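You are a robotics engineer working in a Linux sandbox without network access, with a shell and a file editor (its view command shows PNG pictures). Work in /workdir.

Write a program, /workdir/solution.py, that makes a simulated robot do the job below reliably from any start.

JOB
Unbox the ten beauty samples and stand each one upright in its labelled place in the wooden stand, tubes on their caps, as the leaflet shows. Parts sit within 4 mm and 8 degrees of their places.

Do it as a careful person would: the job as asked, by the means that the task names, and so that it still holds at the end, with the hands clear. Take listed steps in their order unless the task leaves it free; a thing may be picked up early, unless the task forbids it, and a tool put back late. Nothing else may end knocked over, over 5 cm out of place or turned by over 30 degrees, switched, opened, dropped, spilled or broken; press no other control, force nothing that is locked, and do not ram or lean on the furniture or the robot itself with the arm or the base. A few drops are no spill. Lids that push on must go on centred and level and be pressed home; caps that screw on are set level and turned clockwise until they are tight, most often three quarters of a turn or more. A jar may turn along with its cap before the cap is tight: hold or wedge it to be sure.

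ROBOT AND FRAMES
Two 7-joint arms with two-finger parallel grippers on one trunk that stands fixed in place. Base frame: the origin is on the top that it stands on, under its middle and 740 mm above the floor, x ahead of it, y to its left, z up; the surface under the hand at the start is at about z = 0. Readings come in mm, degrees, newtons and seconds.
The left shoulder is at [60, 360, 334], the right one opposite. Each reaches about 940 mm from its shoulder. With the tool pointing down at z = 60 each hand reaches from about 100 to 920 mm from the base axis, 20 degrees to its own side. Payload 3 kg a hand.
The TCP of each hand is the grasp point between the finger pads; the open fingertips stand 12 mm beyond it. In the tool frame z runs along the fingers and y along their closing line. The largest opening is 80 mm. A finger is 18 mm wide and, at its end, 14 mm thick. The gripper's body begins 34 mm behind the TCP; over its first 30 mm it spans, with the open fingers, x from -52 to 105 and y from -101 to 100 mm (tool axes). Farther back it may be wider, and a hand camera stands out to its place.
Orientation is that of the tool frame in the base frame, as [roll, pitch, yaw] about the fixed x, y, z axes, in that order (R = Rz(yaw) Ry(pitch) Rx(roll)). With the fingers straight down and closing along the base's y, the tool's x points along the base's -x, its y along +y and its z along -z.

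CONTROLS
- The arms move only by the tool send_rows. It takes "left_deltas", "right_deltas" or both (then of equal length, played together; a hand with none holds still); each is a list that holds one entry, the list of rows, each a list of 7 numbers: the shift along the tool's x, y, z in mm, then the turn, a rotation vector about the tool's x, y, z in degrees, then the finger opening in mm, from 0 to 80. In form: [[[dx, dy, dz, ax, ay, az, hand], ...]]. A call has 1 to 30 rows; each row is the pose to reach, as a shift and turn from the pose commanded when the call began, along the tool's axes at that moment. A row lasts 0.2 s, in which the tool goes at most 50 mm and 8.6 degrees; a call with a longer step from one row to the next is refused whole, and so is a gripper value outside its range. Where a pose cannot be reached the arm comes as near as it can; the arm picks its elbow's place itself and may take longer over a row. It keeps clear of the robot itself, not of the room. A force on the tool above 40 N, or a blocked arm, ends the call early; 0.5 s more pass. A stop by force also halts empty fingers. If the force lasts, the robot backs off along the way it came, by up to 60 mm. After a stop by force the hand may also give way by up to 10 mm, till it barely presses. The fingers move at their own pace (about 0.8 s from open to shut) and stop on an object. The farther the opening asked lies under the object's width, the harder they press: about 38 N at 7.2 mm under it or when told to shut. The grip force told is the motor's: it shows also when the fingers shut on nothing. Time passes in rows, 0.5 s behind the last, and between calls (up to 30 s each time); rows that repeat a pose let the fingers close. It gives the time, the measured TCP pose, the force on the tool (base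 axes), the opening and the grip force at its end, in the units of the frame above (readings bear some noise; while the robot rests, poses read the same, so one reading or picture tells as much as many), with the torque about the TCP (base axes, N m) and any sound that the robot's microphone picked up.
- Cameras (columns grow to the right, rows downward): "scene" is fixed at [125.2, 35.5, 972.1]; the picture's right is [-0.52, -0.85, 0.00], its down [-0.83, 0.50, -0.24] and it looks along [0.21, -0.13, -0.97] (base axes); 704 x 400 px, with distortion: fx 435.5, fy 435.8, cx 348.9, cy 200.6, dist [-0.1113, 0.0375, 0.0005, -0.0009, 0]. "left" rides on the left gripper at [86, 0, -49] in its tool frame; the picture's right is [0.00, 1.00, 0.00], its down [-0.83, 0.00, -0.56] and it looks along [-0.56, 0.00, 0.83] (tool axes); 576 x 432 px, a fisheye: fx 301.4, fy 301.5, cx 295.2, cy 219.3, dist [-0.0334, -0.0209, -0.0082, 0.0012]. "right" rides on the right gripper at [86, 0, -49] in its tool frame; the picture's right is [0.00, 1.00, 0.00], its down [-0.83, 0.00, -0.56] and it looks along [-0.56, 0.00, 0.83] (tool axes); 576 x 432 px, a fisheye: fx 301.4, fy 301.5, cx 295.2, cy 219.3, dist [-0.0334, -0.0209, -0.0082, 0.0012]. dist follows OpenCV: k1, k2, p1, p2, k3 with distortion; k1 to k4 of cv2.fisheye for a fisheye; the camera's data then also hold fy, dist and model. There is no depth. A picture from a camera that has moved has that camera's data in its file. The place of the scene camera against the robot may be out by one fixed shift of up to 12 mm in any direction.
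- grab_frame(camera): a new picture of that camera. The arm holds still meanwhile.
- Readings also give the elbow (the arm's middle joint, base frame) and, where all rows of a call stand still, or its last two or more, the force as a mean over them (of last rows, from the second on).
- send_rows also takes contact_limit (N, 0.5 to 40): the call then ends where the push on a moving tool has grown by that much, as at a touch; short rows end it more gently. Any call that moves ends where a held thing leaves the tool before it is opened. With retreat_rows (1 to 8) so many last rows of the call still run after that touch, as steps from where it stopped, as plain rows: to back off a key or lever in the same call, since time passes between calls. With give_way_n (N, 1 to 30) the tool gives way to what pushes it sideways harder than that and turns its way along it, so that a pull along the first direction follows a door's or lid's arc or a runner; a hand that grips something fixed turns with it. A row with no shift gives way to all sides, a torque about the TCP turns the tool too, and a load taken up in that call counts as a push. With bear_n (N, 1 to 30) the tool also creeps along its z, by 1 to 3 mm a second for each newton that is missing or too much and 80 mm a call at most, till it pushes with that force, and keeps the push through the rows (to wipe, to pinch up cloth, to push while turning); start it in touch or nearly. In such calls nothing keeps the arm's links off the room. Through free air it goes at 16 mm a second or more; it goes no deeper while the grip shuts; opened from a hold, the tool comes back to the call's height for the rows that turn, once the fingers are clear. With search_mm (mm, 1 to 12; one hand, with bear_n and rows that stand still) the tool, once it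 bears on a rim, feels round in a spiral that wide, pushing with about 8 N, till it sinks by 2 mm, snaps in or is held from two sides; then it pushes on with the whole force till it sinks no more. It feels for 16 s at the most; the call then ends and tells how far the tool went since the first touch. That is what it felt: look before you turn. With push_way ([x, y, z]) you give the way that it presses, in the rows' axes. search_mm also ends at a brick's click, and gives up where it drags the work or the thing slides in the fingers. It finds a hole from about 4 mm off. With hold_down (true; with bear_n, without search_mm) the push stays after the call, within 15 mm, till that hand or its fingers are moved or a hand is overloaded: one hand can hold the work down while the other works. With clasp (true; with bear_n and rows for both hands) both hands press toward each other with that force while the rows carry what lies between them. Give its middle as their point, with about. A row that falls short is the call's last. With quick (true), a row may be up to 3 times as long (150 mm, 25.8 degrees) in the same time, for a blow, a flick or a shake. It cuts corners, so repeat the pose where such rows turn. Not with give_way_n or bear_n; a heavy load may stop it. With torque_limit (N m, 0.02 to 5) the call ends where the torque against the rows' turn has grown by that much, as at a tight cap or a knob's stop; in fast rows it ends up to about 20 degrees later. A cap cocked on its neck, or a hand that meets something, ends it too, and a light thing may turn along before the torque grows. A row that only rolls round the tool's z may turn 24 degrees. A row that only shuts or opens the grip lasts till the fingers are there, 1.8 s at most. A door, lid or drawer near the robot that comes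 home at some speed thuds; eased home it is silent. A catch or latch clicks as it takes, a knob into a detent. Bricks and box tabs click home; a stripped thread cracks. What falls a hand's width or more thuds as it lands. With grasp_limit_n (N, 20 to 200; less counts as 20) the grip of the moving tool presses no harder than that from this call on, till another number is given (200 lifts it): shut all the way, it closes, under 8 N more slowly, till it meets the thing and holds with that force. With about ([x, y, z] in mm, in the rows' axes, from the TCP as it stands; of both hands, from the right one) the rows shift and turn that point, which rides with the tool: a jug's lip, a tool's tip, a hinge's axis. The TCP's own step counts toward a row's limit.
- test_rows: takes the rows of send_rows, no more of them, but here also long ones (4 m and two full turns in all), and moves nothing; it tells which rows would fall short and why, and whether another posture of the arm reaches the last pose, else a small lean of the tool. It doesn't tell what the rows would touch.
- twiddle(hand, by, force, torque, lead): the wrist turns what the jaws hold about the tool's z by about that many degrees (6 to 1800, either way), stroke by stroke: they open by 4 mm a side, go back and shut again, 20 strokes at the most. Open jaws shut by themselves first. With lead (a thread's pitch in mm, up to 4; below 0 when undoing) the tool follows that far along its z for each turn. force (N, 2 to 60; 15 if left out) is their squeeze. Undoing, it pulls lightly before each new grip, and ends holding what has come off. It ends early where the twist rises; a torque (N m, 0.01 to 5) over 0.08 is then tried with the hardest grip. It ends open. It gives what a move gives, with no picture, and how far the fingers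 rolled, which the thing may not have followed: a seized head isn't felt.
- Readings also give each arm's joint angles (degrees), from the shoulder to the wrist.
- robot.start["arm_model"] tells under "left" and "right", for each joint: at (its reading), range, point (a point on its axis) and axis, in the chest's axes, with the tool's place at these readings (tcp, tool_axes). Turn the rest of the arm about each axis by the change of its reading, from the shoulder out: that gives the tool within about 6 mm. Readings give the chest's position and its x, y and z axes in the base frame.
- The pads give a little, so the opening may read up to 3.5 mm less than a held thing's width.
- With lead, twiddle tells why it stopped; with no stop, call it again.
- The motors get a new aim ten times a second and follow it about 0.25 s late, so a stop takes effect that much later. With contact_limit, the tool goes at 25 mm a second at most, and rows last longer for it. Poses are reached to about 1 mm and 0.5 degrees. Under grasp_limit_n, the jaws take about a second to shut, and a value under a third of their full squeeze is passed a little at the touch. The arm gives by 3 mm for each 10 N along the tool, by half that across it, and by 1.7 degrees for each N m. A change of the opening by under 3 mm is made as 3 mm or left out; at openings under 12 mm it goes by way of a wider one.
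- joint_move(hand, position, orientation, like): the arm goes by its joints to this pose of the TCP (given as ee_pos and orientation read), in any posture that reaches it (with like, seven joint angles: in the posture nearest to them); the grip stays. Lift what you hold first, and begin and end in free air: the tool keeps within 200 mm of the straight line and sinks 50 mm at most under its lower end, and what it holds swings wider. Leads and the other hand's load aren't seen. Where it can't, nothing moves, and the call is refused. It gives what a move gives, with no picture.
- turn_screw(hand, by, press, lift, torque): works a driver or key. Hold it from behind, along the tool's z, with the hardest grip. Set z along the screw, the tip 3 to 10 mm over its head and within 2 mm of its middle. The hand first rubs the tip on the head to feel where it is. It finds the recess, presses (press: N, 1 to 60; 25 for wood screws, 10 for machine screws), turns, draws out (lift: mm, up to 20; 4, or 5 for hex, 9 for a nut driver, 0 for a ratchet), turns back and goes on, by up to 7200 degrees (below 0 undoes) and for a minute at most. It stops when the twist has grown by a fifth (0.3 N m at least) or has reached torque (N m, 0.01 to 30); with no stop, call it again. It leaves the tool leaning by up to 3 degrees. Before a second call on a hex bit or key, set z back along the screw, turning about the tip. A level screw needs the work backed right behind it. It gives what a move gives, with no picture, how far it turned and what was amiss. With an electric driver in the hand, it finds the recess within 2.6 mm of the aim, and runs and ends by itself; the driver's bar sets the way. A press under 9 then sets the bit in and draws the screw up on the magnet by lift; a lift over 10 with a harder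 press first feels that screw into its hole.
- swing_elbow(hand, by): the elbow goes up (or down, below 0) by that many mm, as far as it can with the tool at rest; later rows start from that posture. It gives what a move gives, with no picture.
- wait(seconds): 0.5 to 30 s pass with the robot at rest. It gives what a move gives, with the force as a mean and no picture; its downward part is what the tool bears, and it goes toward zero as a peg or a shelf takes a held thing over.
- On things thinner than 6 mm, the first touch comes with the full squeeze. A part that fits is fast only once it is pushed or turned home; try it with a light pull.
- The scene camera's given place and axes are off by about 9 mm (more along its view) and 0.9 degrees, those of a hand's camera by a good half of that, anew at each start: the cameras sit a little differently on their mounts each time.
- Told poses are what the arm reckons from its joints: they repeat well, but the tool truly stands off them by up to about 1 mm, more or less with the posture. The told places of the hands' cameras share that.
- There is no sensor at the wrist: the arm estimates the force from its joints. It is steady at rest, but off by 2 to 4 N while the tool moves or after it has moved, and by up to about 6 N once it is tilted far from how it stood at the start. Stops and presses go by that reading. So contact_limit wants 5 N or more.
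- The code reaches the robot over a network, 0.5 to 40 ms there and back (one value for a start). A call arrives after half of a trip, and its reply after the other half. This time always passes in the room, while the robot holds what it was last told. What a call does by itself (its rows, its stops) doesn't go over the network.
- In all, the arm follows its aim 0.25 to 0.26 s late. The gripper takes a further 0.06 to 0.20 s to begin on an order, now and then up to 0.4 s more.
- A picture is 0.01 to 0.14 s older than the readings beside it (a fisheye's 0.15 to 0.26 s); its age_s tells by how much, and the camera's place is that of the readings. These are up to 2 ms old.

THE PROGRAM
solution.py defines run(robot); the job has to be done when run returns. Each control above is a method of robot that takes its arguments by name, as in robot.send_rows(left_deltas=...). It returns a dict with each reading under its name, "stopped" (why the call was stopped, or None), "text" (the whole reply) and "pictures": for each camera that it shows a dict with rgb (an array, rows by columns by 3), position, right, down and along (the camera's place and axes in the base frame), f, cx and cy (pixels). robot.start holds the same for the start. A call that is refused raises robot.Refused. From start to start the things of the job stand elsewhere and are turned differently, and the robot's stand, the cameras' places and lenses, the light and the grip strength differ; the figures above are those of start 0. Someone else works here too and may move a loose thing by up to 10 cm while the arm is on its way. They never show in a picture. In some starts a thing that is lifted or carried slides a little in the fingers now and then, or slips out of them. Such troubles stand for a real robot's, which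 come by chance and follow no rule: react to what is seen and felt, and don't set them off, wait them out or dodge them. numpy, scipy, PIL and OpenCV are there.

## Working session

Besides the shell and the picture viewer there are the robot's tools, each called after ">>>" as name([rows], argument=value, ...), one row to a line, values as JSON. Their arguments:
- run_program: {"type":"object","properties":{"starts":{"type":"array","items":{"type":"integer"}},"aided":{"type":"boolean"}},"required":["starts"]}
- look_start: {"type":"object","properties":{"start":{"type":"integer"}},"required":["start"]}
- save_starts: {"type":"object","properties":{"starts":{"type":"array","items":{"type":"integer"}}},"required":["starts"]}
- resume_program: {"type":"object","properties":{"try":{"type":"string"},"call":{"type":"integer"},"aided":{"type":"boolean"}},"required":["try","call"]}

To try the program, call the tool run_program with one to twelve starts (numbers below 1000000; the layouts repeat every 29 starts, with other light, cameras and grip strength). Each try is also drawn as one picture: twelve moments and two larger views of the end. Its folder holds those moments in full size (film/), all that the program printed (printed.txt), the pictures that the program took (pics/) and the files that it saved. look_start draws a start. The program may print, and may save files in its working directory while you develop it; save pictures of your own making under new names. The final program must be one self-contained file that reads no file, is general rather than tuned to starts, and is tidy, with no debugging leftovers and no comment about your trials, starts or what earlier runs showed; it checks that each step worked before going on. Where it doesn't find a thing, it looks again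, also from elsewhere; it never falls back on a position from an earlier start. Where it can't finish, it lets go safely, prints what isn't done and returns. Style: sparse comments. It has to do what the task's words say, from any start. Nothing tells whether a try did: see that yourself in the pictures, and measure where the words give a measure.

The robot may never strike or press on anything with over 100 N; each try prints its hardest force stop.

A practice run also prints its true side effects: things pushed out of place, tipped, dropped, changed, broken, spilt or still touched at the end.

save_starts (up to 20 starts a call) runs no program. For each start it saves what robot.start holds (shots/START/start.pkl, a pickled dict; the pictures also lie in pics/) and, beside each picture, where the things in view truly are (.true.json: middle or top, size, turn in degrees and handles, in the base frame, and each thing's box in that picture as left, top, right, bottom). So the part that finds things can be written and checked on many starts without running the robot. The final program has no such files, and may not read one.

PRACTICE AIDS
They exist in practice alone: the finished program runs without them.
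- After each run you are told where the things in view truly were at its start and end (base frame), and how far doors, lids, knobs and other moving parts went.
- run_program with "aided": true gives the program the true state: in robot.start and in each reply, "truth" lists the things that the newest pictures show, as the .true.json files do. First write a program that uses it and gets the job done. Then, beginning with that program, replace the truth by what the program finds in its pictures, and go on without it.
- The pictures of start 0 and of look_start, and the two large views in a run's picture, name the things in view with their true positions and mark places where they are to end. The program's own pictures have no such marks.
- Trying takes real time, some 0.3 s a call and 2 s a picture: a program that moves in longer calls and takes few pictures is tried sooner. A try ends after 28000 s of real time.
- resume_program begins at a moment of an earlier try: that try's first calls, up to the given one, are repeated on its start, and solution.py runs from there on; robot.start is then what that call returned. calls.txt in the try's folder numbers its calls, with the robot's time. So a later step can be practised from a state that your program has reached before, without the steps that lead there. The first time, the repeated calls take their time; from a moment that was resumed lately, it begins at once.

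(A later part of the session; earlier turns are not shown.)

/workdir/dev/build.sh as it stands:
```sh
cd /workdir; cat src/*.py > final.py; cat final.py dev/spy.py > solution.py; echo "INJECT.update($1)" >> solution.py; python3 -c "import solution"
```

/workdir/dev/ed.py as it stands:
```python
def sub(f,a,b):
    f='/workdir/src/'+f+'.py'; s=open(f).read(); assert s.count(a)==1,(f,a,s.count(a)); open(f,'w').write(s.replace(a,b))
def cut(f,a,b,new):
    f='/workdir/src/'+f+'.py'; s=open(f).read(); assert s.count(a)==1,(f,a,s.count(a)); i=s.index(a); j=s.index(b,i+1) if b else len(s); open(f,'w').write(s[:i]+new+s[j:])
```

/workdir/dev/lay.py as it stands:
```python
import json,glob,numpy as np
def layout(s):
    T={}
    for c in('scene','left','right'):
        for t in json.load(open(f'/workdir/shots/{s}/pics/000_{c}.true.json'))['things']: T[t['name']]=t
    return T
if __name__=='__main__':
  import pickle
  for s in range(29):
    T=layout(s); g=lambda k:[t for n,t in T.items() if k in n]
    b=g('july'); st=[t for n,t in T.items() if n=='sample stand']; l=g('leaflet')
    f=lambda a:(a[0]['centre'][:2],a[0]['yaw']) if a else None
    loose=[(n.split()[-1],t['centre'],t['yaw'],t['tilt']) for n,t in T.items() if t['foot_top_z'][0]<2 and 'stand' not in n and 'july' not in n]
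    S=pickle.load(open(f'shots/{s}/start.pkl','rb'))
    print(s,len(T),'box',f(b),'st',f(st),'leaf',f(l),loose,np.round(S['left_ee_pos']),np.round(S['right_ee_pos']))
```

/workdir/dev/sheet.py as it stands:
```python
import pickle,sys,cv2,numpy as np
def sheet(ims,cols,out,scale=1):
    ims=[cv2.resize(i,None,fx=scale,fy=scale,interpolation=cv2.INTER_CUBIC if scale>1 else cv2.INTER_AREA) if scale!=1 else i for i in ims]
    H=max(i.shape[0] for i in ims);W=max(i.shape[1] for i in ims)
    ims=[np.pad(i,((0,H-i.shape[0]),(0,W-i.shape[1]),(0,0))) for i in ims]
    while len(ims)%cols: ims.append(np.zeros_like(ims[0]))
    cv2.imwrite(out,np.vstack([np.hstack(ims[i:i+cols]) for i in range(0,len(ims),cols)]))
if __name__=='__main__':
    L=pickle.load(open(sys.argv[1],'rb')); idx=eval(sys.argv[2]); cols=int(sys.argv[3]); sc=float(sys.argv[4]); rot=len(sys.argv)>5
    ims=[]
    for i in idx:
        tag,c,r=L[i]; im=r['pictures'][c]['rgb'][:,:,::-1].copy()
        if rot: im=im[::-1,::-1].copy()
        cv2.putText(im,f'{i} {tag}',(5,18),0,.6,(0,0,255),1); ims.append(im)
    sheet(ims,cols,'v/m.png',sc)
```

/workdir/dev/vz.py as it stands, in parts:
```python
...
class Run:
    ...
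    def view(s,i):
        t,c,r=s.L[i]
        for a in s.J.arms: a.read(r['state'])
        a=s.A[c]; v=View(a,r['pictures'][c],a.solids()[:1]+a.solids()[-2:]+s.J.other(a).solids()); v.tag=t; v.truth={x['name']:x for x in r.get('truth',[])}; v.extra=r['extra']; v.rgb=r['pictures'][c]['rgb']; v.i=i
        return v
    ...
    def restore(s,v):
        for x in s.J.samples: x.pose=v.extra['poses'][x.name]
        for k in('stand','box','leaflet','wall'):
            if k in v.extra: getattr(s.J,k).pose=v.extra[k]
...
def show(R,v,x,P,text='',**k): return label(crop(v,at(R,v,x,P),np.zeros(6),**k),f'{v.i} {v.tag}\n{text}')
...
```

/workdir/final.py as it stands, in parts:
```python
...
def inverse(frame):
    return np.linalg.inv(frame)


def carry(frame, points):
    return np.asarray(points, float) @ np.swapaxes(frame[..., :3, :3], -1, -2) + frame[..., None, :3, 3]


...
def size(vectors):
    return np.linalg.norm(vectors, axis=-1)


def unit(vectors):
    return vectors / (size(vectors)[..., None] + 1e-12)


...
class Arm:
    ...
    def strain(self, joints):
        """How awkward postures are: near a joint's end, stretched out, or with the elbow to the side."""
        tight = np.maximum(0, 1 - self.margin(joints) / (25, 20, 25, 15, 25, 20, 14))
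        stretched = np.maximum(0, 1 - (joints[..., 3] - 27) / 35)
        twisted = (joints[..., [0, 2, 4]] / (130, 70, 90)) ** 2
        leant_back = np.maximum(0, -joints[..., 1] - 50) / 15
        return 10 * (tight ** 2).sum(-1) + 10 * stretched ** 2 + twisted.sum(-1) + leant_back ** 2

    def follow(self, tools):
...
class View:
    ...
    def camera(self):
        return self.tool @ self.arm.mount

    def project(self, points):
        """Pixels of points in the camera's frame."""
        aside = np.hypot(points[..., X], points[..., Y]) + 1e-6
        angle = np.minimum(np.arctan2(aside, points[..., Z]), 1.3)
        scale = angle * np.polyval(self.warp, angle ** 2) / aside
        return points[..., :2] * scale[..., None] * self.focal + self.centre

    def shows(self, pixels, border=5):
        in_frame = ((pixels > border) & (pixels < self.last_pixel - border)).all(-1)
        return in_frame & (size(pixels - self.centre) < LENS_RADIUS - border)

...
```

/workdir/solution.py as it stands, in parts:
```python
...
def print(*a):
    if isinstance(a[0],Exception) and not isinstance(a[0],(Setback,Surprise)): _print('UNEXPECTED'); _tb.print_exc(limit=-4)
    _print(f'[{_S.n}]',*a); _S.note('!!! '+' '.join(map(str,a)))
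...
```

```bash
cd /workdir && cat > dev/t55.py <<'E'
from vz import *
ims=[]
for name in ('033_start3','033_start1096'):
  R=Run(name); J=R.J
  for k in (5,6,7):
    x=J.samples[k]; c=[]
    for i,(t,cam,r) in enumerate(R.L):
        P=r['extra']['poses'][x.name]
        if P is None or r['extra']['held']==x.name: continue
        v=R.view(i); e=carry(inverse(P),[v.camera[:3,3]])[0]-[0,0,30]; px=v.project(carry(inverse(v.camera)@P,x.corners))
        if v.shows(px).all() and size(e)<300: c.append((-unit(e)[0]/size(e),i,P))
    c.sort(key=lambda a:-a[0])
    for _,i,P in c[:1]:
        v=R.view(i); R.restore(v); ims.append(show(R,v,x,P,x.name,over=False,H=330,W=230))
cv2.imwrite('v/a.png',np.hstack(ims))
E
dev/py dev/t55.py
```

```text
(no output)
```

View /workdir/v/a.png

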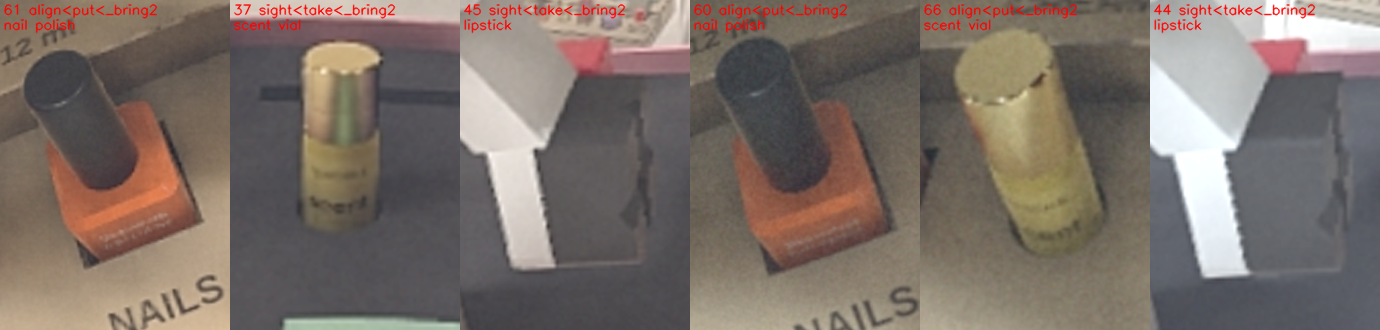

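```bash
cd /workdir && cat /tmp/o1 /tmp/o2 > /tmp/mock_before; cat > dev/e32.py <<'E'
from ed import *
sub('c_arm','''        """How awkward postures are: near a joint's end, stretched out, or with the elbow to the side."""
''','''        """How awkward postures are: near a joint's end, stretched out, bent back, or with the elbow to the side."""
''')
sub('c_arm','''        leant_back = np.maximum(0, -joints[..., 1] - 50) / 15
        return 10 * (tight ** 2).sum(-1) + 10 * stretched ** 2 + twisted.sum(-1) + leant_back ** 2
''','''        bent_back = np.maximum(0, (-50, 15) - joints[..., [1, 5]]) / (15, 12)
        return 10 * (tight ** 2).sum(-1) + 10 * stretched ** 2 + twisted.sum(-1) + (bent_back ** 2).sum(-1)
''')
E
cd dev && ./py e32.py && cd .. && (timeout 570 dev/py dev/mock.py "range(0,15)" > /tmp/o1 2>&1 & timeout 570 dev/py dev/mock.py "range(15,29)" > /tmp/o2 2>&1; wait); cat /tmp/o1 /tmp/o2 > /tmp/mock_after; diff <(sed 's/ *[0-9.]*s take/ take/' /tmp/mock_before) <(sed 's/ *[0-9.]*s take/ take/' /tmp/mock_after) | sed 's/  */ /g' | cut -c1-200 | head -30; grep -vE "layout|balm" /tmp/mock_after | sed 's/  */ /g' | cut -c1-190 | head -20
```

```text
34c34
< serum carton take l(0, -100, 26, 7) gap 3.5 arms 80 [ 78 -15 -15 162 -25 31 85] meet put r(270, 72, 62, 0) gap 9.3 arms 503 turn 0 drop 0 [-29 -7 -25 155 34 96 20]
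---
> serum carton take l(0, -100, 26, 7) gap 3.5 arms 80 [ 71 -15 -7 162 -22 30 82] meet put r(270, 72, 62, 0) gap 9.3 arms 503 turn 0 drop 0 [-29 -7 -25 155 34 96 20]
52c52
< serum carton take l(0, -100, 26, 7) gap 3.5 arms 80 [ 78 -15 -15 162 -25 31 85] meet put r(270, 72, 62, 0) gap 9.3 arms 503 turn 0 drop 0 [-29 -7 -25 156 34 96 20]
---
> serum carton take l(0, -100, 26, 7) gap 3.5 arms 80 [ 71 -15 -7 162 -22 30 82] meet put r(270, 72, 62, 0) gap 9.3 arms 503 turn 0 drop 0 [-29 -7 -25 156 34 96 20]
53a54
> lip balm take l(335, 12, 42, 0) gap 8.4 arms 442 [ 23 -28 -3 165 -3 55 -2] put l(335, 12, 42, 0) gap 2.1 arms 64 turn 0 drop 8 [ 53 20 15 110 3 60 40]
57a59
> lip balm take l(335, 12, 42, 0) gap 8.4 arms 442 [ 23 -28 -3 165 -3 55 -2] put l(335, 12, 42, 0) gap 2.1 arms 64 turn 0 drop 8 [ 53 20 15 110 3 60 40]
 mask tube 5.8s take r(0, -80, 15, 5) gap 3.0 arms 30 [ 58 30 15 100 12 58 65] meet put l(90, 0, 88, 0) gap 17.0 arms 80 turn 0 drop 0 [ 45 36 27 82 -17 66 -195]
 scent vial 4.9s take l(150, -12, 56, 0) gap 20.5 arms 512 [ 72 -50 -57 161 -42 73 -158] put l(330, -12, 56, 0) gap 8.2 arms 76 turn 180 drop 0 [ 55 6 13 132 -16 34 50]
 serum carton 3.6s take l(0, -100, 26, 7) gap 3.5 arms 80 [ 71 -15 -7 162 -22 30 82] meet put r(270, 72, 62, 0) gap 9.3 arms 503 turn 0 drop 0 [-29 -7 -25 155 34 96 20]
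 serum carton 4.0s take l(0, -100, 26, 7) gap 3.5 arms 80 [ 71 -15 -7 162 -22 30 82] meet put r(270, 72, 62, 0) gap 9.3 arms 503 turn 0 drop 0 [-29 -7 -25 156 34 96 20]
 mask tube 6.6s take r(0, -80, 15, 5) gap 2.8 arms 30 [ 58 30 15 100 12 58 65] meet put l(90, 0, 88, 0) gap 17.0 arms 80 turn 0 drop 0 [ 45 36 27 82 -17 66 -195]
```

```bash
cd /workdir && sh dev/build.sh && cp final.py solution.py && dev/py dev/lint.py && grep -nE "open\(|pickle|truth|import " solution.py; md5sum solution.py
```

```text
unused local lookouts found
unused local posture found
unused arg posture found
2075 lines; >120: 0 >130: 0
5:import heapq
6:import itertools
7:from collections import Counter, namedtuple
8:from contextlib import contextmanager, suppress
9:from functools import cache, cached_property
11:import cv2
12:import numpy as np
13:from scipy.spatial import ConvexHull
14:from scipy.spatial.transform import Rotation
18bb3085463988e7246554ad676c3bda  solution.py
```

>>> run_program(starts=[300,301,302,303,304,305,306,307,308,309])

```text
start 300: the program ran to its end; ended at 588 s after 378 calls; force stops 0; side effects: none; picture: runs/034_start300/film.png
truly, at the start (base frame, mm): large taming cream sachet middle [446.0, 210.0, 54.0], turned -90.0 degrees; small taming cream sachet middle [446.0, 30.0, 44.0], turned -90.0 degrees; dry shampoo can middle [444.0, 117.0, 57.0], turned -90.0 degrees; mint mask tube middle [295.0, 215.0, 33.0], turned -90.0 degrees; mini hand cream tube middle [294.0, 37.0, 32.0], turned -90.0 degrees; square polish bottle middle [384.0, 25.0, 38.0], turned -90.0 degrees; scent vial middle [386.0, 225.0, 36.0], turned -90.0 degrees; square lipstick middle [384.0, 90.0, 39.0], turned -90.0 degrees; lip balm pot middle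 [384.0, 160.0, 23.0], turned -90.0 degrees; serum carton middle [293.0, 125.0, 34.0], turned -90.0 degrees; sample stand leaflet middle [621.0, -72.0, 133.0], turned -90.0 degrees; open july box middle [356.0, 125.0, 17.0], turned -90.0 degrees; sample stand middle [356.0, -220.0, 23.0], turned -90.0 degrees
truly, at the end (base frame, mm): large taming cream sachet middle [400.0, -122.0, 76.0], turned -90.0 degrees; small taming cream sachet middle [400.0, -207.0, 66.0], turned -91.0 degrees; dry shampoo can middle [401.0, -278.0, 79.0], turned -89.0 degrees; mint mask tube middle [402.0, -338.0, 74.0], turned -91.0 degrees; mini hand cream tube middle [326.0, -96.0, 51.0], turned -90.0 degrees; square polish bottle middle [326.0, -149.0, 42.0], turned -92.0 degrees; scent vial middle [326.0, -196.0, 40.0], turned -90.0 degrees; square lipstick middle [326.0, -238.0, 43.0], turned -90.0 degrees; lip balm pot middle [327.0, -287.0, 27.0], turned -87.0 degrees; serum carton middle [326.0, -343.0, 46.0], turned -90.0 degrees
All ten samples stand in their places.

start 301: the program ran to its end; ended at 647 s after 403 calls; force stops 0; side effects: none; picture: runs/034_start301/film.png
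truly, at the start (base frame, mm): large taming cream sachet middle [446.0, 210.0, 54.0], turned -90.0 degrees; small taming cream sachet middle [446.0, 30.0, 44.0], turned -90.0 degrees; dry shampoo can middle [444.0, 117.0, 57.0], turned -90.0 degrees; mint mask tube middle [295.0, 215.0, 33.0], turned -90.0 degrees; mini hand cream tube middle [294.0, 37.0, 32.0], turned -90.0 degrees; square polish bottle middle [378.0, -38.0, 34.0], turned -112.0 degrees; scent vial middle [386.0, 225.0, 36.0], turned -90.0 degrees; square lipstick middle [384.0, 90.0, 39.0], turned -90.0 degrees; lip balm pot middle [384.0, 160.0, 23.0], turned -90.0 degrees; serum carton middle [293.0, 125.0, 34.0], turned -90.0 degrees; sample stand leaflet middle [627.0, -14.0, 133.0], turned -88.0 degrees; sample stand middle [356.0, -220.0, 23.0], turned -90.0 degrees
truly, at the end (base frame, mm): large taming cream sachet middle [400.0, -121.0, 76.0], turned -90.0 degrees; small taming cream sachet middle [401.0, -209.0, 66.0], turned -90.0 degrees; dry shampoo can middle [402.0, -279.0, 79.0], turned -91.0 degrees; mint mask tube middle [402.0, -338.0, 74.0], turned -91.0 degrees; mini hand cream tube middle [326.0, -98.0, 51.0], turned -87.0 degrees; square polish bottle middle [326.0, -149.0, 42.0], turned -89.0 degrees; scent vial middle [326.0, -196.0, 40.0], turned -90.0 degrees; square lipstick middle [326.0, -238.0, 43.0], turned -89.0 degrees; lip balm pot middle [326.0, -288.0, 27.0], turned -91.0 degrees; serum carton middle [326.0, -342.0, 46.0], turned -90.0 degrees
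the small sachet has slid in the fingers
All ten samples stand in their places.

start 302: the program ran to its end; ended at 597 s after 376 calls; force stops 0; side effects: none; picture: runs/034_start302/film.png
truly, at the start (base frame, mm): large taming cream sachet middle [446.0, 210.0, 54.0], turned -90.0 degrees; small taming cream sachet middle [446.0, 30.0, 44.0], turned -90.0 degrees; dry shampoo can middle [444.0, 117.0, 57.0], turned -90.0 degrees; mint mask tube middle [295.0, 215.0, 33.0], turned -90.0 degrees; mini hand cream tube middle [294.0, 37.0, 32.0], turned -90.0 degrees; square polish bottle middle [384.0, 25.0, 38.0], turned -90.0 degrees; scent vial middle [386.0, 225.0, 36.0], turned -90.0 degrees; square lipstick middle [384.0, 90.0, 39.0], turned -90.0 degrees; lip balm pot middle [384.0, 160.0, 23.0], turned -90.0 degrees; serum carton middle [293.0, 125.0, 34.0], turned -90.0 degrees; sample stand leaflet middle [619.0, -36.0, 133.0], turned -93.0 degrees; sample stand middle [356.0, -220.0, 23.0], turned -90.0 degrees; open july box middle [356.0, 125.0, 17.0], turned -90.0 degrees
truly, at the end (base frame, mm): large taming cream sachet middle [400.0, -121.0, 76.0], turned -90.0 degrees; small taming cream sachet middle [400.0, -208.0, 66.0], turned -90.0 degrees; dry shampoo can middle [401.0, -278.0, 79.0], turned -92.0 degrees; mint mask tube middle [402.0, -338.0, 74.0], turned -90.0 degrees; mini hand cream tube middle [325.0, -97.0, 51.0], turned -89.0 degrees; square polish bottle middle [326.0, -149.0, 42.0], turned -89.0 degrees; scent vial middle [326.0, -196.0, 40.0], turned -89.0 degrees; square lipstick middle [326.0, -238.0, 43.0], turned -90.0 degrees; lip balm pot middle [326.0, -287.0, 27.0], turned -90.0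 degrees; serum carton middle [325.0, -342.0, 46.0], turned -90.0 degrees
All ten samples stand in their places.

start 303: the program ran to its end; ended at 681 s after 427 calls; force stops 0; side effects: none; picture: runs/034_start303/film.png
truly, at the start (base frame, mm): large taming cream sachet middle [396.0, 210.0, 54.0], turned -90.0 degrees; small taming cream sachet middle [396.0, 30.0, 44.0], turned -90.0 degrees; dry shampoo can middle [394.0, 117.0, 57.0], turned -90.0 degrees; mint mask tube middle [245.0, 215.0, 33.0], turned -90.0 degrees; mini hand cream tube middle [244.0, 37.0, 32.0], turned -90.0 degrees; square polish bottle middle [334.0, 25.0, 38.0], turned -90.0 degrees; scent vial middle [336.0, 225.0, 36.0], turned -90.0 degrees; square lipstick middle [259.0, -34.0, 35.0], turned -154.0 degrees; lip balm pot middle [334.0, 160.0, 23.0], turned -90.0 degrees; serum carton middle [243.0, 125.0, 34.0], turned -90.0 degrees; sample stand leaflet middle [564.0, -77.0, 133.0], turned -88.0 degrees; sample stand middle [306.0, -220.0, 23.0], turned -90.0 degrees; open july box middle [306.0, 125.0, 17.0], turned -90.0 degrees
truly, at the end (base frame, mm): large taming cream sachet middle [350.0, -122.0, 76.0], turned -90.0 degrees; small taming cream sachet middle [350.0, -208.0, 66.0], turned -90.0 degrees; dry shampoo can middle [352.0, -278.0, 79.0], turned -86.0 degrees; mint mask tube middle [352.0, -338.0, 74.0], turned -91.0 degrees; mini hand cream tube middle [275.0, -97.0, 51.0], turned -90.0 degrees; square polish bottle middle [276.0, -149.0, 42.0], turned -90.0 degrees; scent vial middle [276.0, -195.0, 40.0], turned -93.0 degrees; square lipstick middle [276.0, -238.0, 43.0], turned 180.0 degrees; lip balm pot middle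 [276.0, -287.0, 27.0], turned -92.0 degrees; serum carton middle [275.0, -342.0, 46.0], turned -90.0 degrees
All ten samples stand in their places.

start 304: the program ran to its end; ended at 648 s after 405 calls; force stops 0; side effects: none; picture: runs/034_start304/film.png
truly, at the start (base frame, mm): large taming cream sachet middle [396.0, 260.0, 54.0], turned -90.0 degrees; small taming cream sachet middle [396.0, 80.0, 44.0], turned -90.0 degrees; dry shampoo can middle [394.0, 167.0, 57.0], turned -90.0 degrees; mint mask tube middle [245.0, 265.0, 33.0], turned -90.0 degrees; mini hand cream tube middle [244.0, 87.0, 32.0], turned -90.0 degrees; square polish bottle middle [283.0, 8.0, 34.0], turned 122.0 degrees; scent vial middle [336.0, 275.0, 36.0], turned -90.0 degrees; square lipstick middle [334.0, 140.0, 39.0], turned -90.0 degrees; lip balm pot middle [334.0, 210.0, 23.0], turned -90.0 degrees; serum carton middle [244.0, 175.0, 34.0], turned -90.0 degrees; sample stand leaflet middle [568.0, -67.0, 133.0], turned -91.0 degrees; sample stand middle [306.0, -170.0, 23.0], turned -90.0 degrees; open july box middle [306.0, 175.0, 17.0], turned -90.0 degrees
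truly, at the end (base frame, mm): large taming cream sachet middle [350.0, -72.0, 76.0], turned -90.0 degrees; small taming cream sachet middle [350.0, -158.0, 66.0], turned -90.0 degrees; dry shampoo can middle [353.0, -228.0, 79.0], turned -91.0 degrees; mint mask tube middle [352.0, -289.0, 74.0], turned -90.0 degrees; mini hand cream tube middle [275.0, -47.0, 51.0], turned -89.0 degrees; square polish bottle middle [276.0, -99.0, 42.0], turned 90.0 degrees; scent vial middle [276.0, -146.0, 40.0], turned -88.0 degrees; square lipstick middle [276.0, -188.0, 43.0], turned -92.0 degrees; lip balm pot middle [275.0, -237.0, 27.0], turned -89.0 degrees; serum carton middle [276.0, -292.0, 46.0], turned -90.0 degrees
All ten samples stand in their places.

start 305: the program ran to its end; ended at 857 s after 477 calls; force stops 0; side effects: none; picture: runs/034_start305/film.png
truly, at the start (base frame, mm): large taming cream sachet middle [396.0, 110.0, 54.0], turned -90.0 degrees; small taming cream sachet middle [396.0, -70.0, 44.0], turned -90.0 degrees; dry shampoo can middle [394.0, 17.0, 57.0], turned -90.0 degrees; mint mask tube middle [245.0, 115.0, 33.0], turned -90.0 degrees; mini hand cream tube middle [244.0, -63.0, 32.0], turned -90.0 degrees; square polish bottle middle [334.0, -75.0, 38.0], turned -90.0 degrees; scent vial middle [336.0, 125.0, 36.0], turned -90.0 degrees; square lipstick middle [302.0, -137.0, 35.0], turned 75.0 degrees; lip balm pot middle [334.0, 60.0, 23.0], turned -90.0 degrees; serum carton middle [243.0, 25.0, 34.0], turned -90.0 degrees; sample stand leaflet middle [570.0, -261.0, 133.0], turned -87.0 degrees; open july box middle [306.0, 25.0, 17.0], turned -90.0 degrees; sample stand middle [306.0, -320.0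, 23.0], turned -90.0 degrees
truly, at the end (base frame, mm): large taming cream sachet middle [351.0, -223.0, 76.0], turned -90.0 degrees; small taming cream sachet middle [351.0, -308.0, 66.0], turned -90.0 degrees; dry shampoo can middle [352.0, -377.0, 79.0], turned -89.0 degrees; mint mask tube middle [352.0, -438.0, 74.0], turned -89.0 degrees; mini hand cream tube middle [275.0, -197.0, 51.0], turned -90.0 degrees; square polish bottle middle [277.0, -249.0, 42.0], turned -90.0 degrees; scent vial middle [276.0, -296.0, 40.0], turned -91.0 degrees; square lipstick middle [276.0, -337.0, 43.0], turned 90.0 degrees; lip balm pot middle [276.0, -387.0, 27.0], turned -93.0 degrees; serum carton middle [276.0, -442.0, 46.0], turned -90.0 degrees
the large sachet has slid in the fingers
the serum carton left the fingers
the serum carton has slid in the fingers
no free way for the right arm
All ten samples stand in their places.

start 306: the program ran to its end; ended at 652 s after 398 calls; force stops 0; side effects: none; picture: runs/034_start306/film.png
truly, at the start (base frame, mm): large taming cream sachet middle [446.0, 210.0, 54.0], turned -90.0 degrees; small taming cream sachet middle [446.0, 30.0, 44.0], turned -90.0 degrees; dry shampoo can middle [444.0, 117.0, 57.0], turned -90.0 degrees; mint mask tube middle [295.0, 215.0, 33.0], turned -90.0 degrees; mini hand cream tube middle [294.0, 37.0, 32.0], turned -90.0 degrees; square polish bottle middle [308.0, -40.0, 34.0], turned -40.0 degrees; scent vial middle [386.0, 225.0, 36.0], turned -90.0 degrees; square lipstick middle [384.0, 90.0, 39.0], turned -90.0 degrees; lip balm pot middle [384.0, 160.0, 23.0], turned -90.0 degrees; serum carton middle [293.0, 125.0, 34.0], turned -90.0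 degrees; sample stand leaflet middle [608.0, -2.0, 133.0], turned -88.0 degrees; open july box middle [356.0, 125.0, 17.0], turned -90.0 degrees; sample stand middle [356.0, -220.0, 23.0], turned -90.0 degrees
truly, at the end (base frame, mm): large taming cream sachet middle [400.0, -121.0, 76.0], turned -90.0 degrees; small taming cream sachet middle [401.0, -208.0, 66.0], turned -90.0 degrees; dry shampoo can middle [403.0, -279.0, 79.0], turned -95.0 degrees; mint mask tube middle [402.0, -339.0, 74.0], turned -90.0 degrees; mini hand cream tube middle [325.0, -97.0, 51.0], turned -89.0 degrees; square polish bottle middle [326.0, -149.0, 42.0], turned 2.0 degrees; scent vial middle [326.0, -196.0, 40.0], turned -89.0 degrees; square lipstick middle [326.0, -238.0, 43.0], turned -90.0 degrees; lip balm pot middle [326.0, -286.0, 27.0], turned -89.0 degrees; serum carton middle [326.0, -342.0, 46.0], turned -90.0 degrees
All ten samples stand in their places.

start 307: the program ran to its end; ended at 591 s after 378 calls; force stops 0; side effects: none; picture: runs/034_start307/film.png
truly, at the start (base frame, mm): large taming cream sachet middle [396.0, 210.0, 54.0], turned -90.0 degrees; small taming cream sachet middle [396.0, 30.0, 44.0], turned -90.0 degrees; dry shampoo can middle [394.0, 117.0, 57.0], turned -90.0 degrees; mint mask tube middle [245.0, 215.0, 33.0], turned -90.0 degrees; mini hand cream tube middle [244.0, 37.0, 32.0], turned -90.0 degrees; square polish bottle middle [334.0, 25.0, 38.0], turned -90.0 degrees; scent vial middle [336.0, 225.0, 36.0], turned -90.0 degrees; square lipstick middle [334.0, 90.0, 39.0], turned -90.0 degrees; lip balm pot middle [334.0, 160.0, 23.0], turned -90.0 degrees; serum carton middle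 [243.0, 125.0, 34.0], turned -90.0 degrees; sample stand leaflet middle [565.0, -110.0, 133.0], turned -85.0 degrees; sample stand middle [306.0, -220.0, 23.0], turned -90.0 degrees; open july box middle [306.0, 125.0, 17.0], turned -90.0 degrees
truly, at the end (base frame, mm): large taming cream sachet middle [350.0, -121.0, 76.0], turned -90.0 degrees; small taming cream sachet middle [351.0, -208.0, 66.0], turned -90.0 degrees; dry shampoo can middle [353.0, -278.0, 79.0], turned -95.0 degrees; mint mask tube middle [352.0, -338.0, 74.0], turned -89.0 degrees; mini hand cream tube middle [276.0, -97.0, 51.0], turned -89.0 degrees; square polish bottle middle [276.0, -149.0, 42.0], turned -91.0 degrees; scent vial middle [276.0, -196.0, 40.0], turned -93.0 degrees; square lipstick middle [276.0, -238.0, 43.0], turned -90.0 degrees; lip balm pot middle [276.0, -288.0, 27.0], turned -89.0 degrees; serum carton middle [276.0, -342.0, 46.0], turned -90.0 degrees
All ten samples stand in their places.

start 308: the program ran to its end; ended at 629 s after 389 calls; force stops 0; side effects: none; picture: runs/034_start308/film.png
truly, at the start (base frame, mm): large taming cream sachet middle [446.0, 310.0, 54.0], turned -90.0 degrees; small taming cream sachet middle [446.0, 130.0, 44.0], turned -90.0 degrees; dry shampoo can middle [444.0, 217.0, 57.0], turned -90.0 degrees; mint mask tube middle [295.0, 315.0, 33.0], turned -90.0 degrees; mini hand cream tube middle [294.0, 137.0, 32.0], turned -90.0 degrees; square polish bottle middle [384.0, 125.0, 38.0], turned -90.0 degrees; scent vial middle [386.0, 325.0, 36.0], turned -90.0 degrees; square lipstick middle [384.0, 190.0, 39.0], turned -90.0 degrees; lip balm pot middle [384.0, 260.0, 23.0],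 turned -90.0 degrees; serum carton middle [293.0, 225.0, 34.0], turned -90.0 degrees; sample stand leaflet middle [619.0, 42.0, 133.0], turned -92.0 degrees; sample stand middle [356.0, -120.0, 23.0], turned -90.0 degrees; open july box middle [356.0, 225.0, 17.0], turned -90.0 degrees
truly, at the end (base frame, mm): large taming cream sachet middle [401.0, -21.0, 76.0], turned -90.0 degrees; small taming cream sachet middle [401.0, -108.0, 66.0], turned -90.0 degrees; dry shampoo can middle [403.0, -177.0, 79.0], turned -93.0 degrees; mint mask tube middle [402.0, -238.0, 74.0], turned -90.0 degrees; mini hand cream tube middle [326.0, 3.0, 51.0], turned -90.0 degrees; square polish bottle middle [326.0, -49.0, 42.0], turned -90.0 degrees; scent vial middle [325.0, -96.0, 40.0], turned -81.0 degrees; square lipstick middle [326.0, -138.0, 43.0], turned -90.0 degrees; lip balm pot middle [327.0, -187.0, 27.0], turned -88.0 degrees; serum carton middle [326.0, -242.0, 46.0], turned -90.0 degrees
All ten samples stand in their places.

start 309: the program ran to its end; ended at 660 s after 407 calls; force stops 0; side effects: none; picture: runs/034_start309/film.png
truly, at the start (base frame, mm): large taming cream sachet middle [396.0, 160.0, 54.0], turned -90.0 degrees; small taming cream sachet middle [396.0, -20.0, 44.0], turned -90.0 degrees; dry shampoo can middle [394.0, 67.0, 57.0], turned -90.0 degrees; mint mask tube middle [245.0, 165.0, 33.0], turned -90.0 degrees; mini hand cream tube middle [244.0, -13.0, 32.0], turned -90.0 degrees; square polish bottle middle [334.0, -25.0, 38.0], turned -90.0 degrees; scent vial middle [336.0, 175.0, 36.0], turned -90.0 degrees; square lipstick middle [334.0, 40.0, 39.0], turned -90.0 degrees; lip balm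 pot middle [334.0, 110.0, 23.0], turned -90.0 degrees; serum carton middle [243.0, 75.0, 34.0], turned -90.0 degrees; sample stand leaflet middle [567.0, -74.0, 133.0], turned -95.0 degrees; sample stand middle [306.0, -270.0, 23.0], turned -90.0 degrees; open july box middle [306.0, 75.0, 17.0], turned -90.0 degrees
truly, at the end (base frame, mm): large taming cream sachet middle [350.0, -172.0, 76.0], turned -90.0 degrees; small taming cream sachet middle [351.0, -258.0, 66.0], turned -90.0 degrees; dry shampoo can middle [352.0, -328.0, 79.0], turned -91.0 degrees; mint mask tube middle [352.0, -388.0, 74.0], turned -90.0 degrees; mini hand cream tube middle [276.0, -147.0, 51.0], turned -90.0 degrees; square polish bottle middle [276.0, -199.0, 42.0], turned -91.0 degrees; scent vial middle [276.0, -246.0, 40.0], turned -92.0 degrees; square lipstick middle [276.0, -287.0, 43.0], turned -90.0 degrees; lip balm pot middle [276.0, -338.0, 27.0], turned -92.0 degrees; serum carton middle [275.0, -392.0, 46.0], turned -90.0 degrees
the small sachet has slid in the fingers
All ten samples stand in their places.
```

```bash
cd /workdir && mkdir -p keep && cp solution.py keep/good1.py && cp -r src keep/src_good1 && ls runs/034_start305/film | tr '\n' ' '; python3 -c "
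import cv2; print(cv2.imread('runs/034_start305/film.png').shape)"
```

```text
00_0s.png 01_28s.png 02_67s.png 03_125s.png 04_159s.png 05_203s.png 06_284s.png 07_353s.png 08_439s.png 09_546s.png 10_769s.png 11_857s.png (1000, 1280, 3)
```

View /workdir/runs/034_start305/film.png

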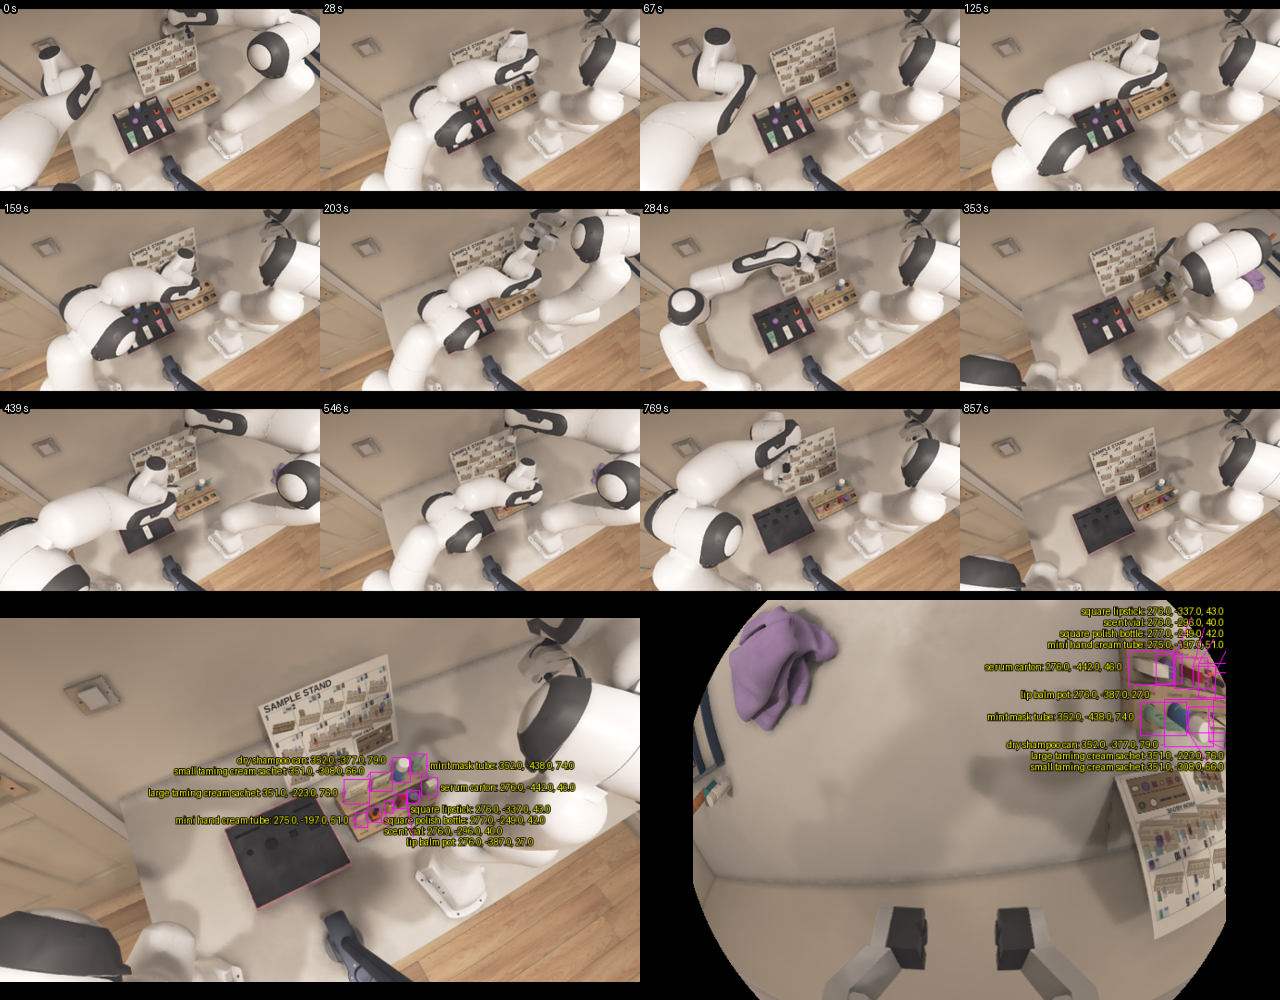

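```bash
cd /workdir && cat > dev/ends.py <<'E'
import sys,glob,cv2,numpy as np
ims=[]
for d in sorted(glob.glob(f'runs/{sys.argv[1]}_start*')):
    fs=sorted(f for f in glob.glob(d+'/pics/*.png') if 'scene' not in f)
    im=cv2.imread(fs[-2])[::-1,::-1][80:300,110:450]
    im=cv2.resize(im,None,fx=1.35,fy=1.35,interpolation=cv2.INTER_CUBIC); im=cv2.convertScaleAbs(im,alpha=200/np.percentile(im,92))
    cv2.putText(im,d.split('start')[1],(3,18),0,.6,(0,0,255),2); ims.append(im)
while len(ims)%3: ims.append(ims[0]*0)
cv2.imwrite('v/a.png',np.vstack([np.hstack(ims[i:i+3]) for i in range(0,len(ims),3)]))
E
dev/py dev/ends.py 034; ls runs/034_start305/pics | tail -4; ls runs/034_start305/pics | wc -l
```

```text
517_left.json
517_left.png
520_left.json
520_left.png
204
```

View /workdir/v/a.png

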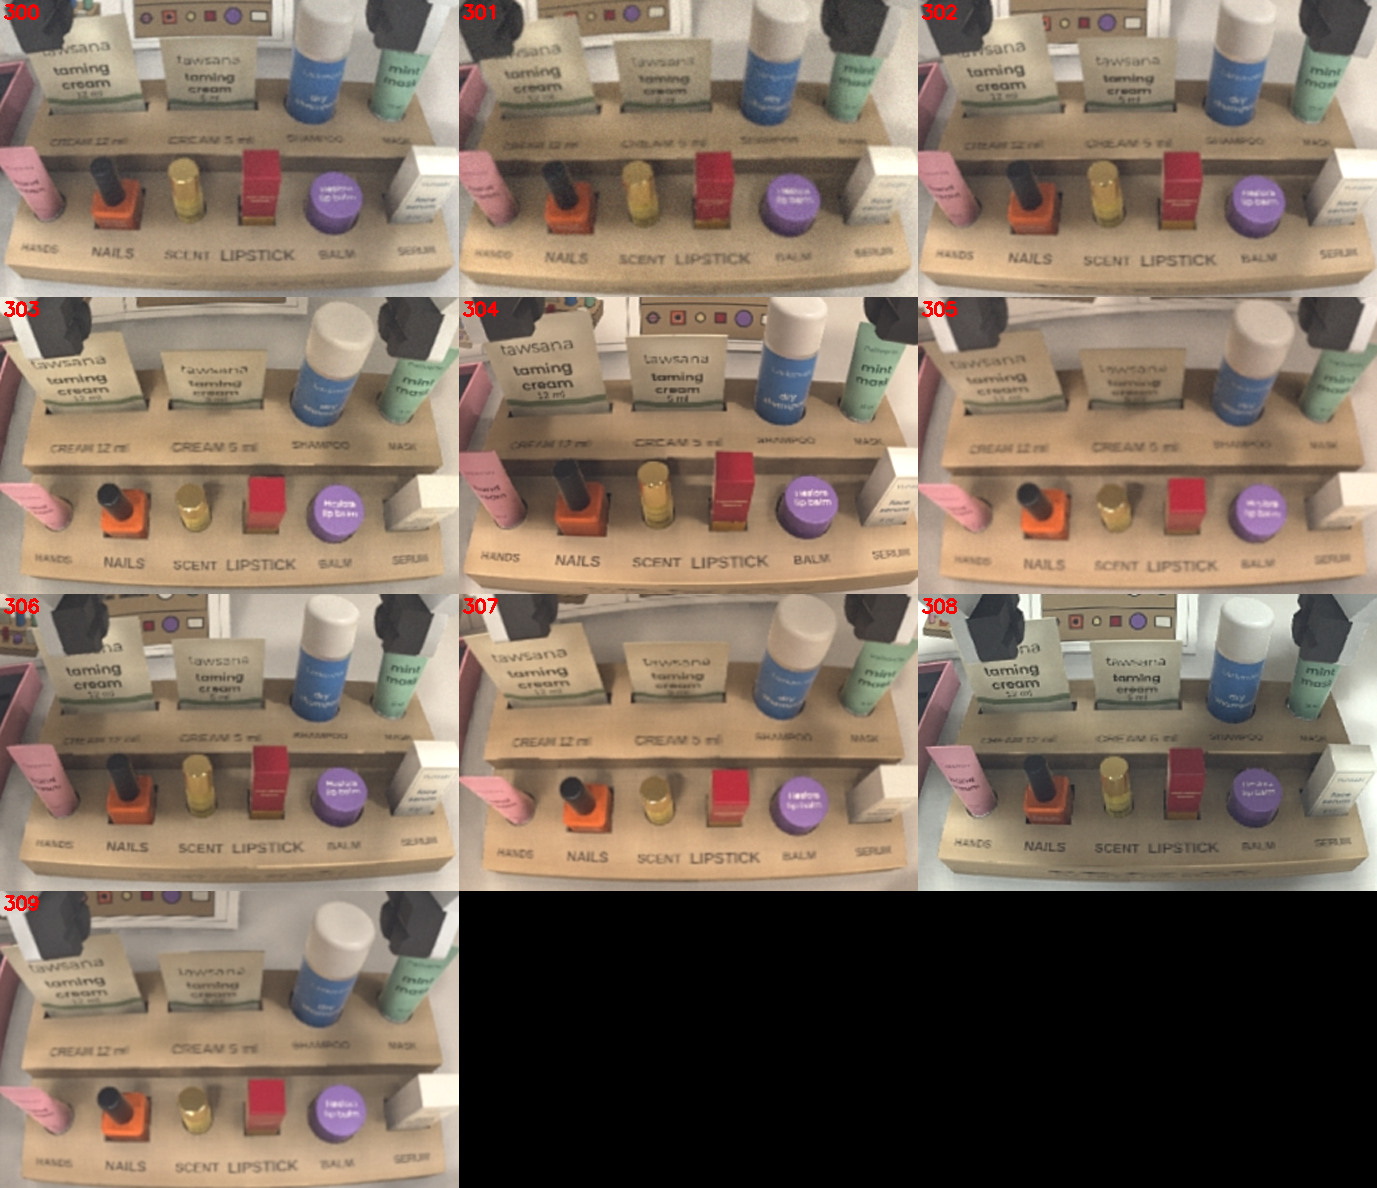

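```bash
cd /workdir && sh dev/build.sh
```

```text
(no output)
```

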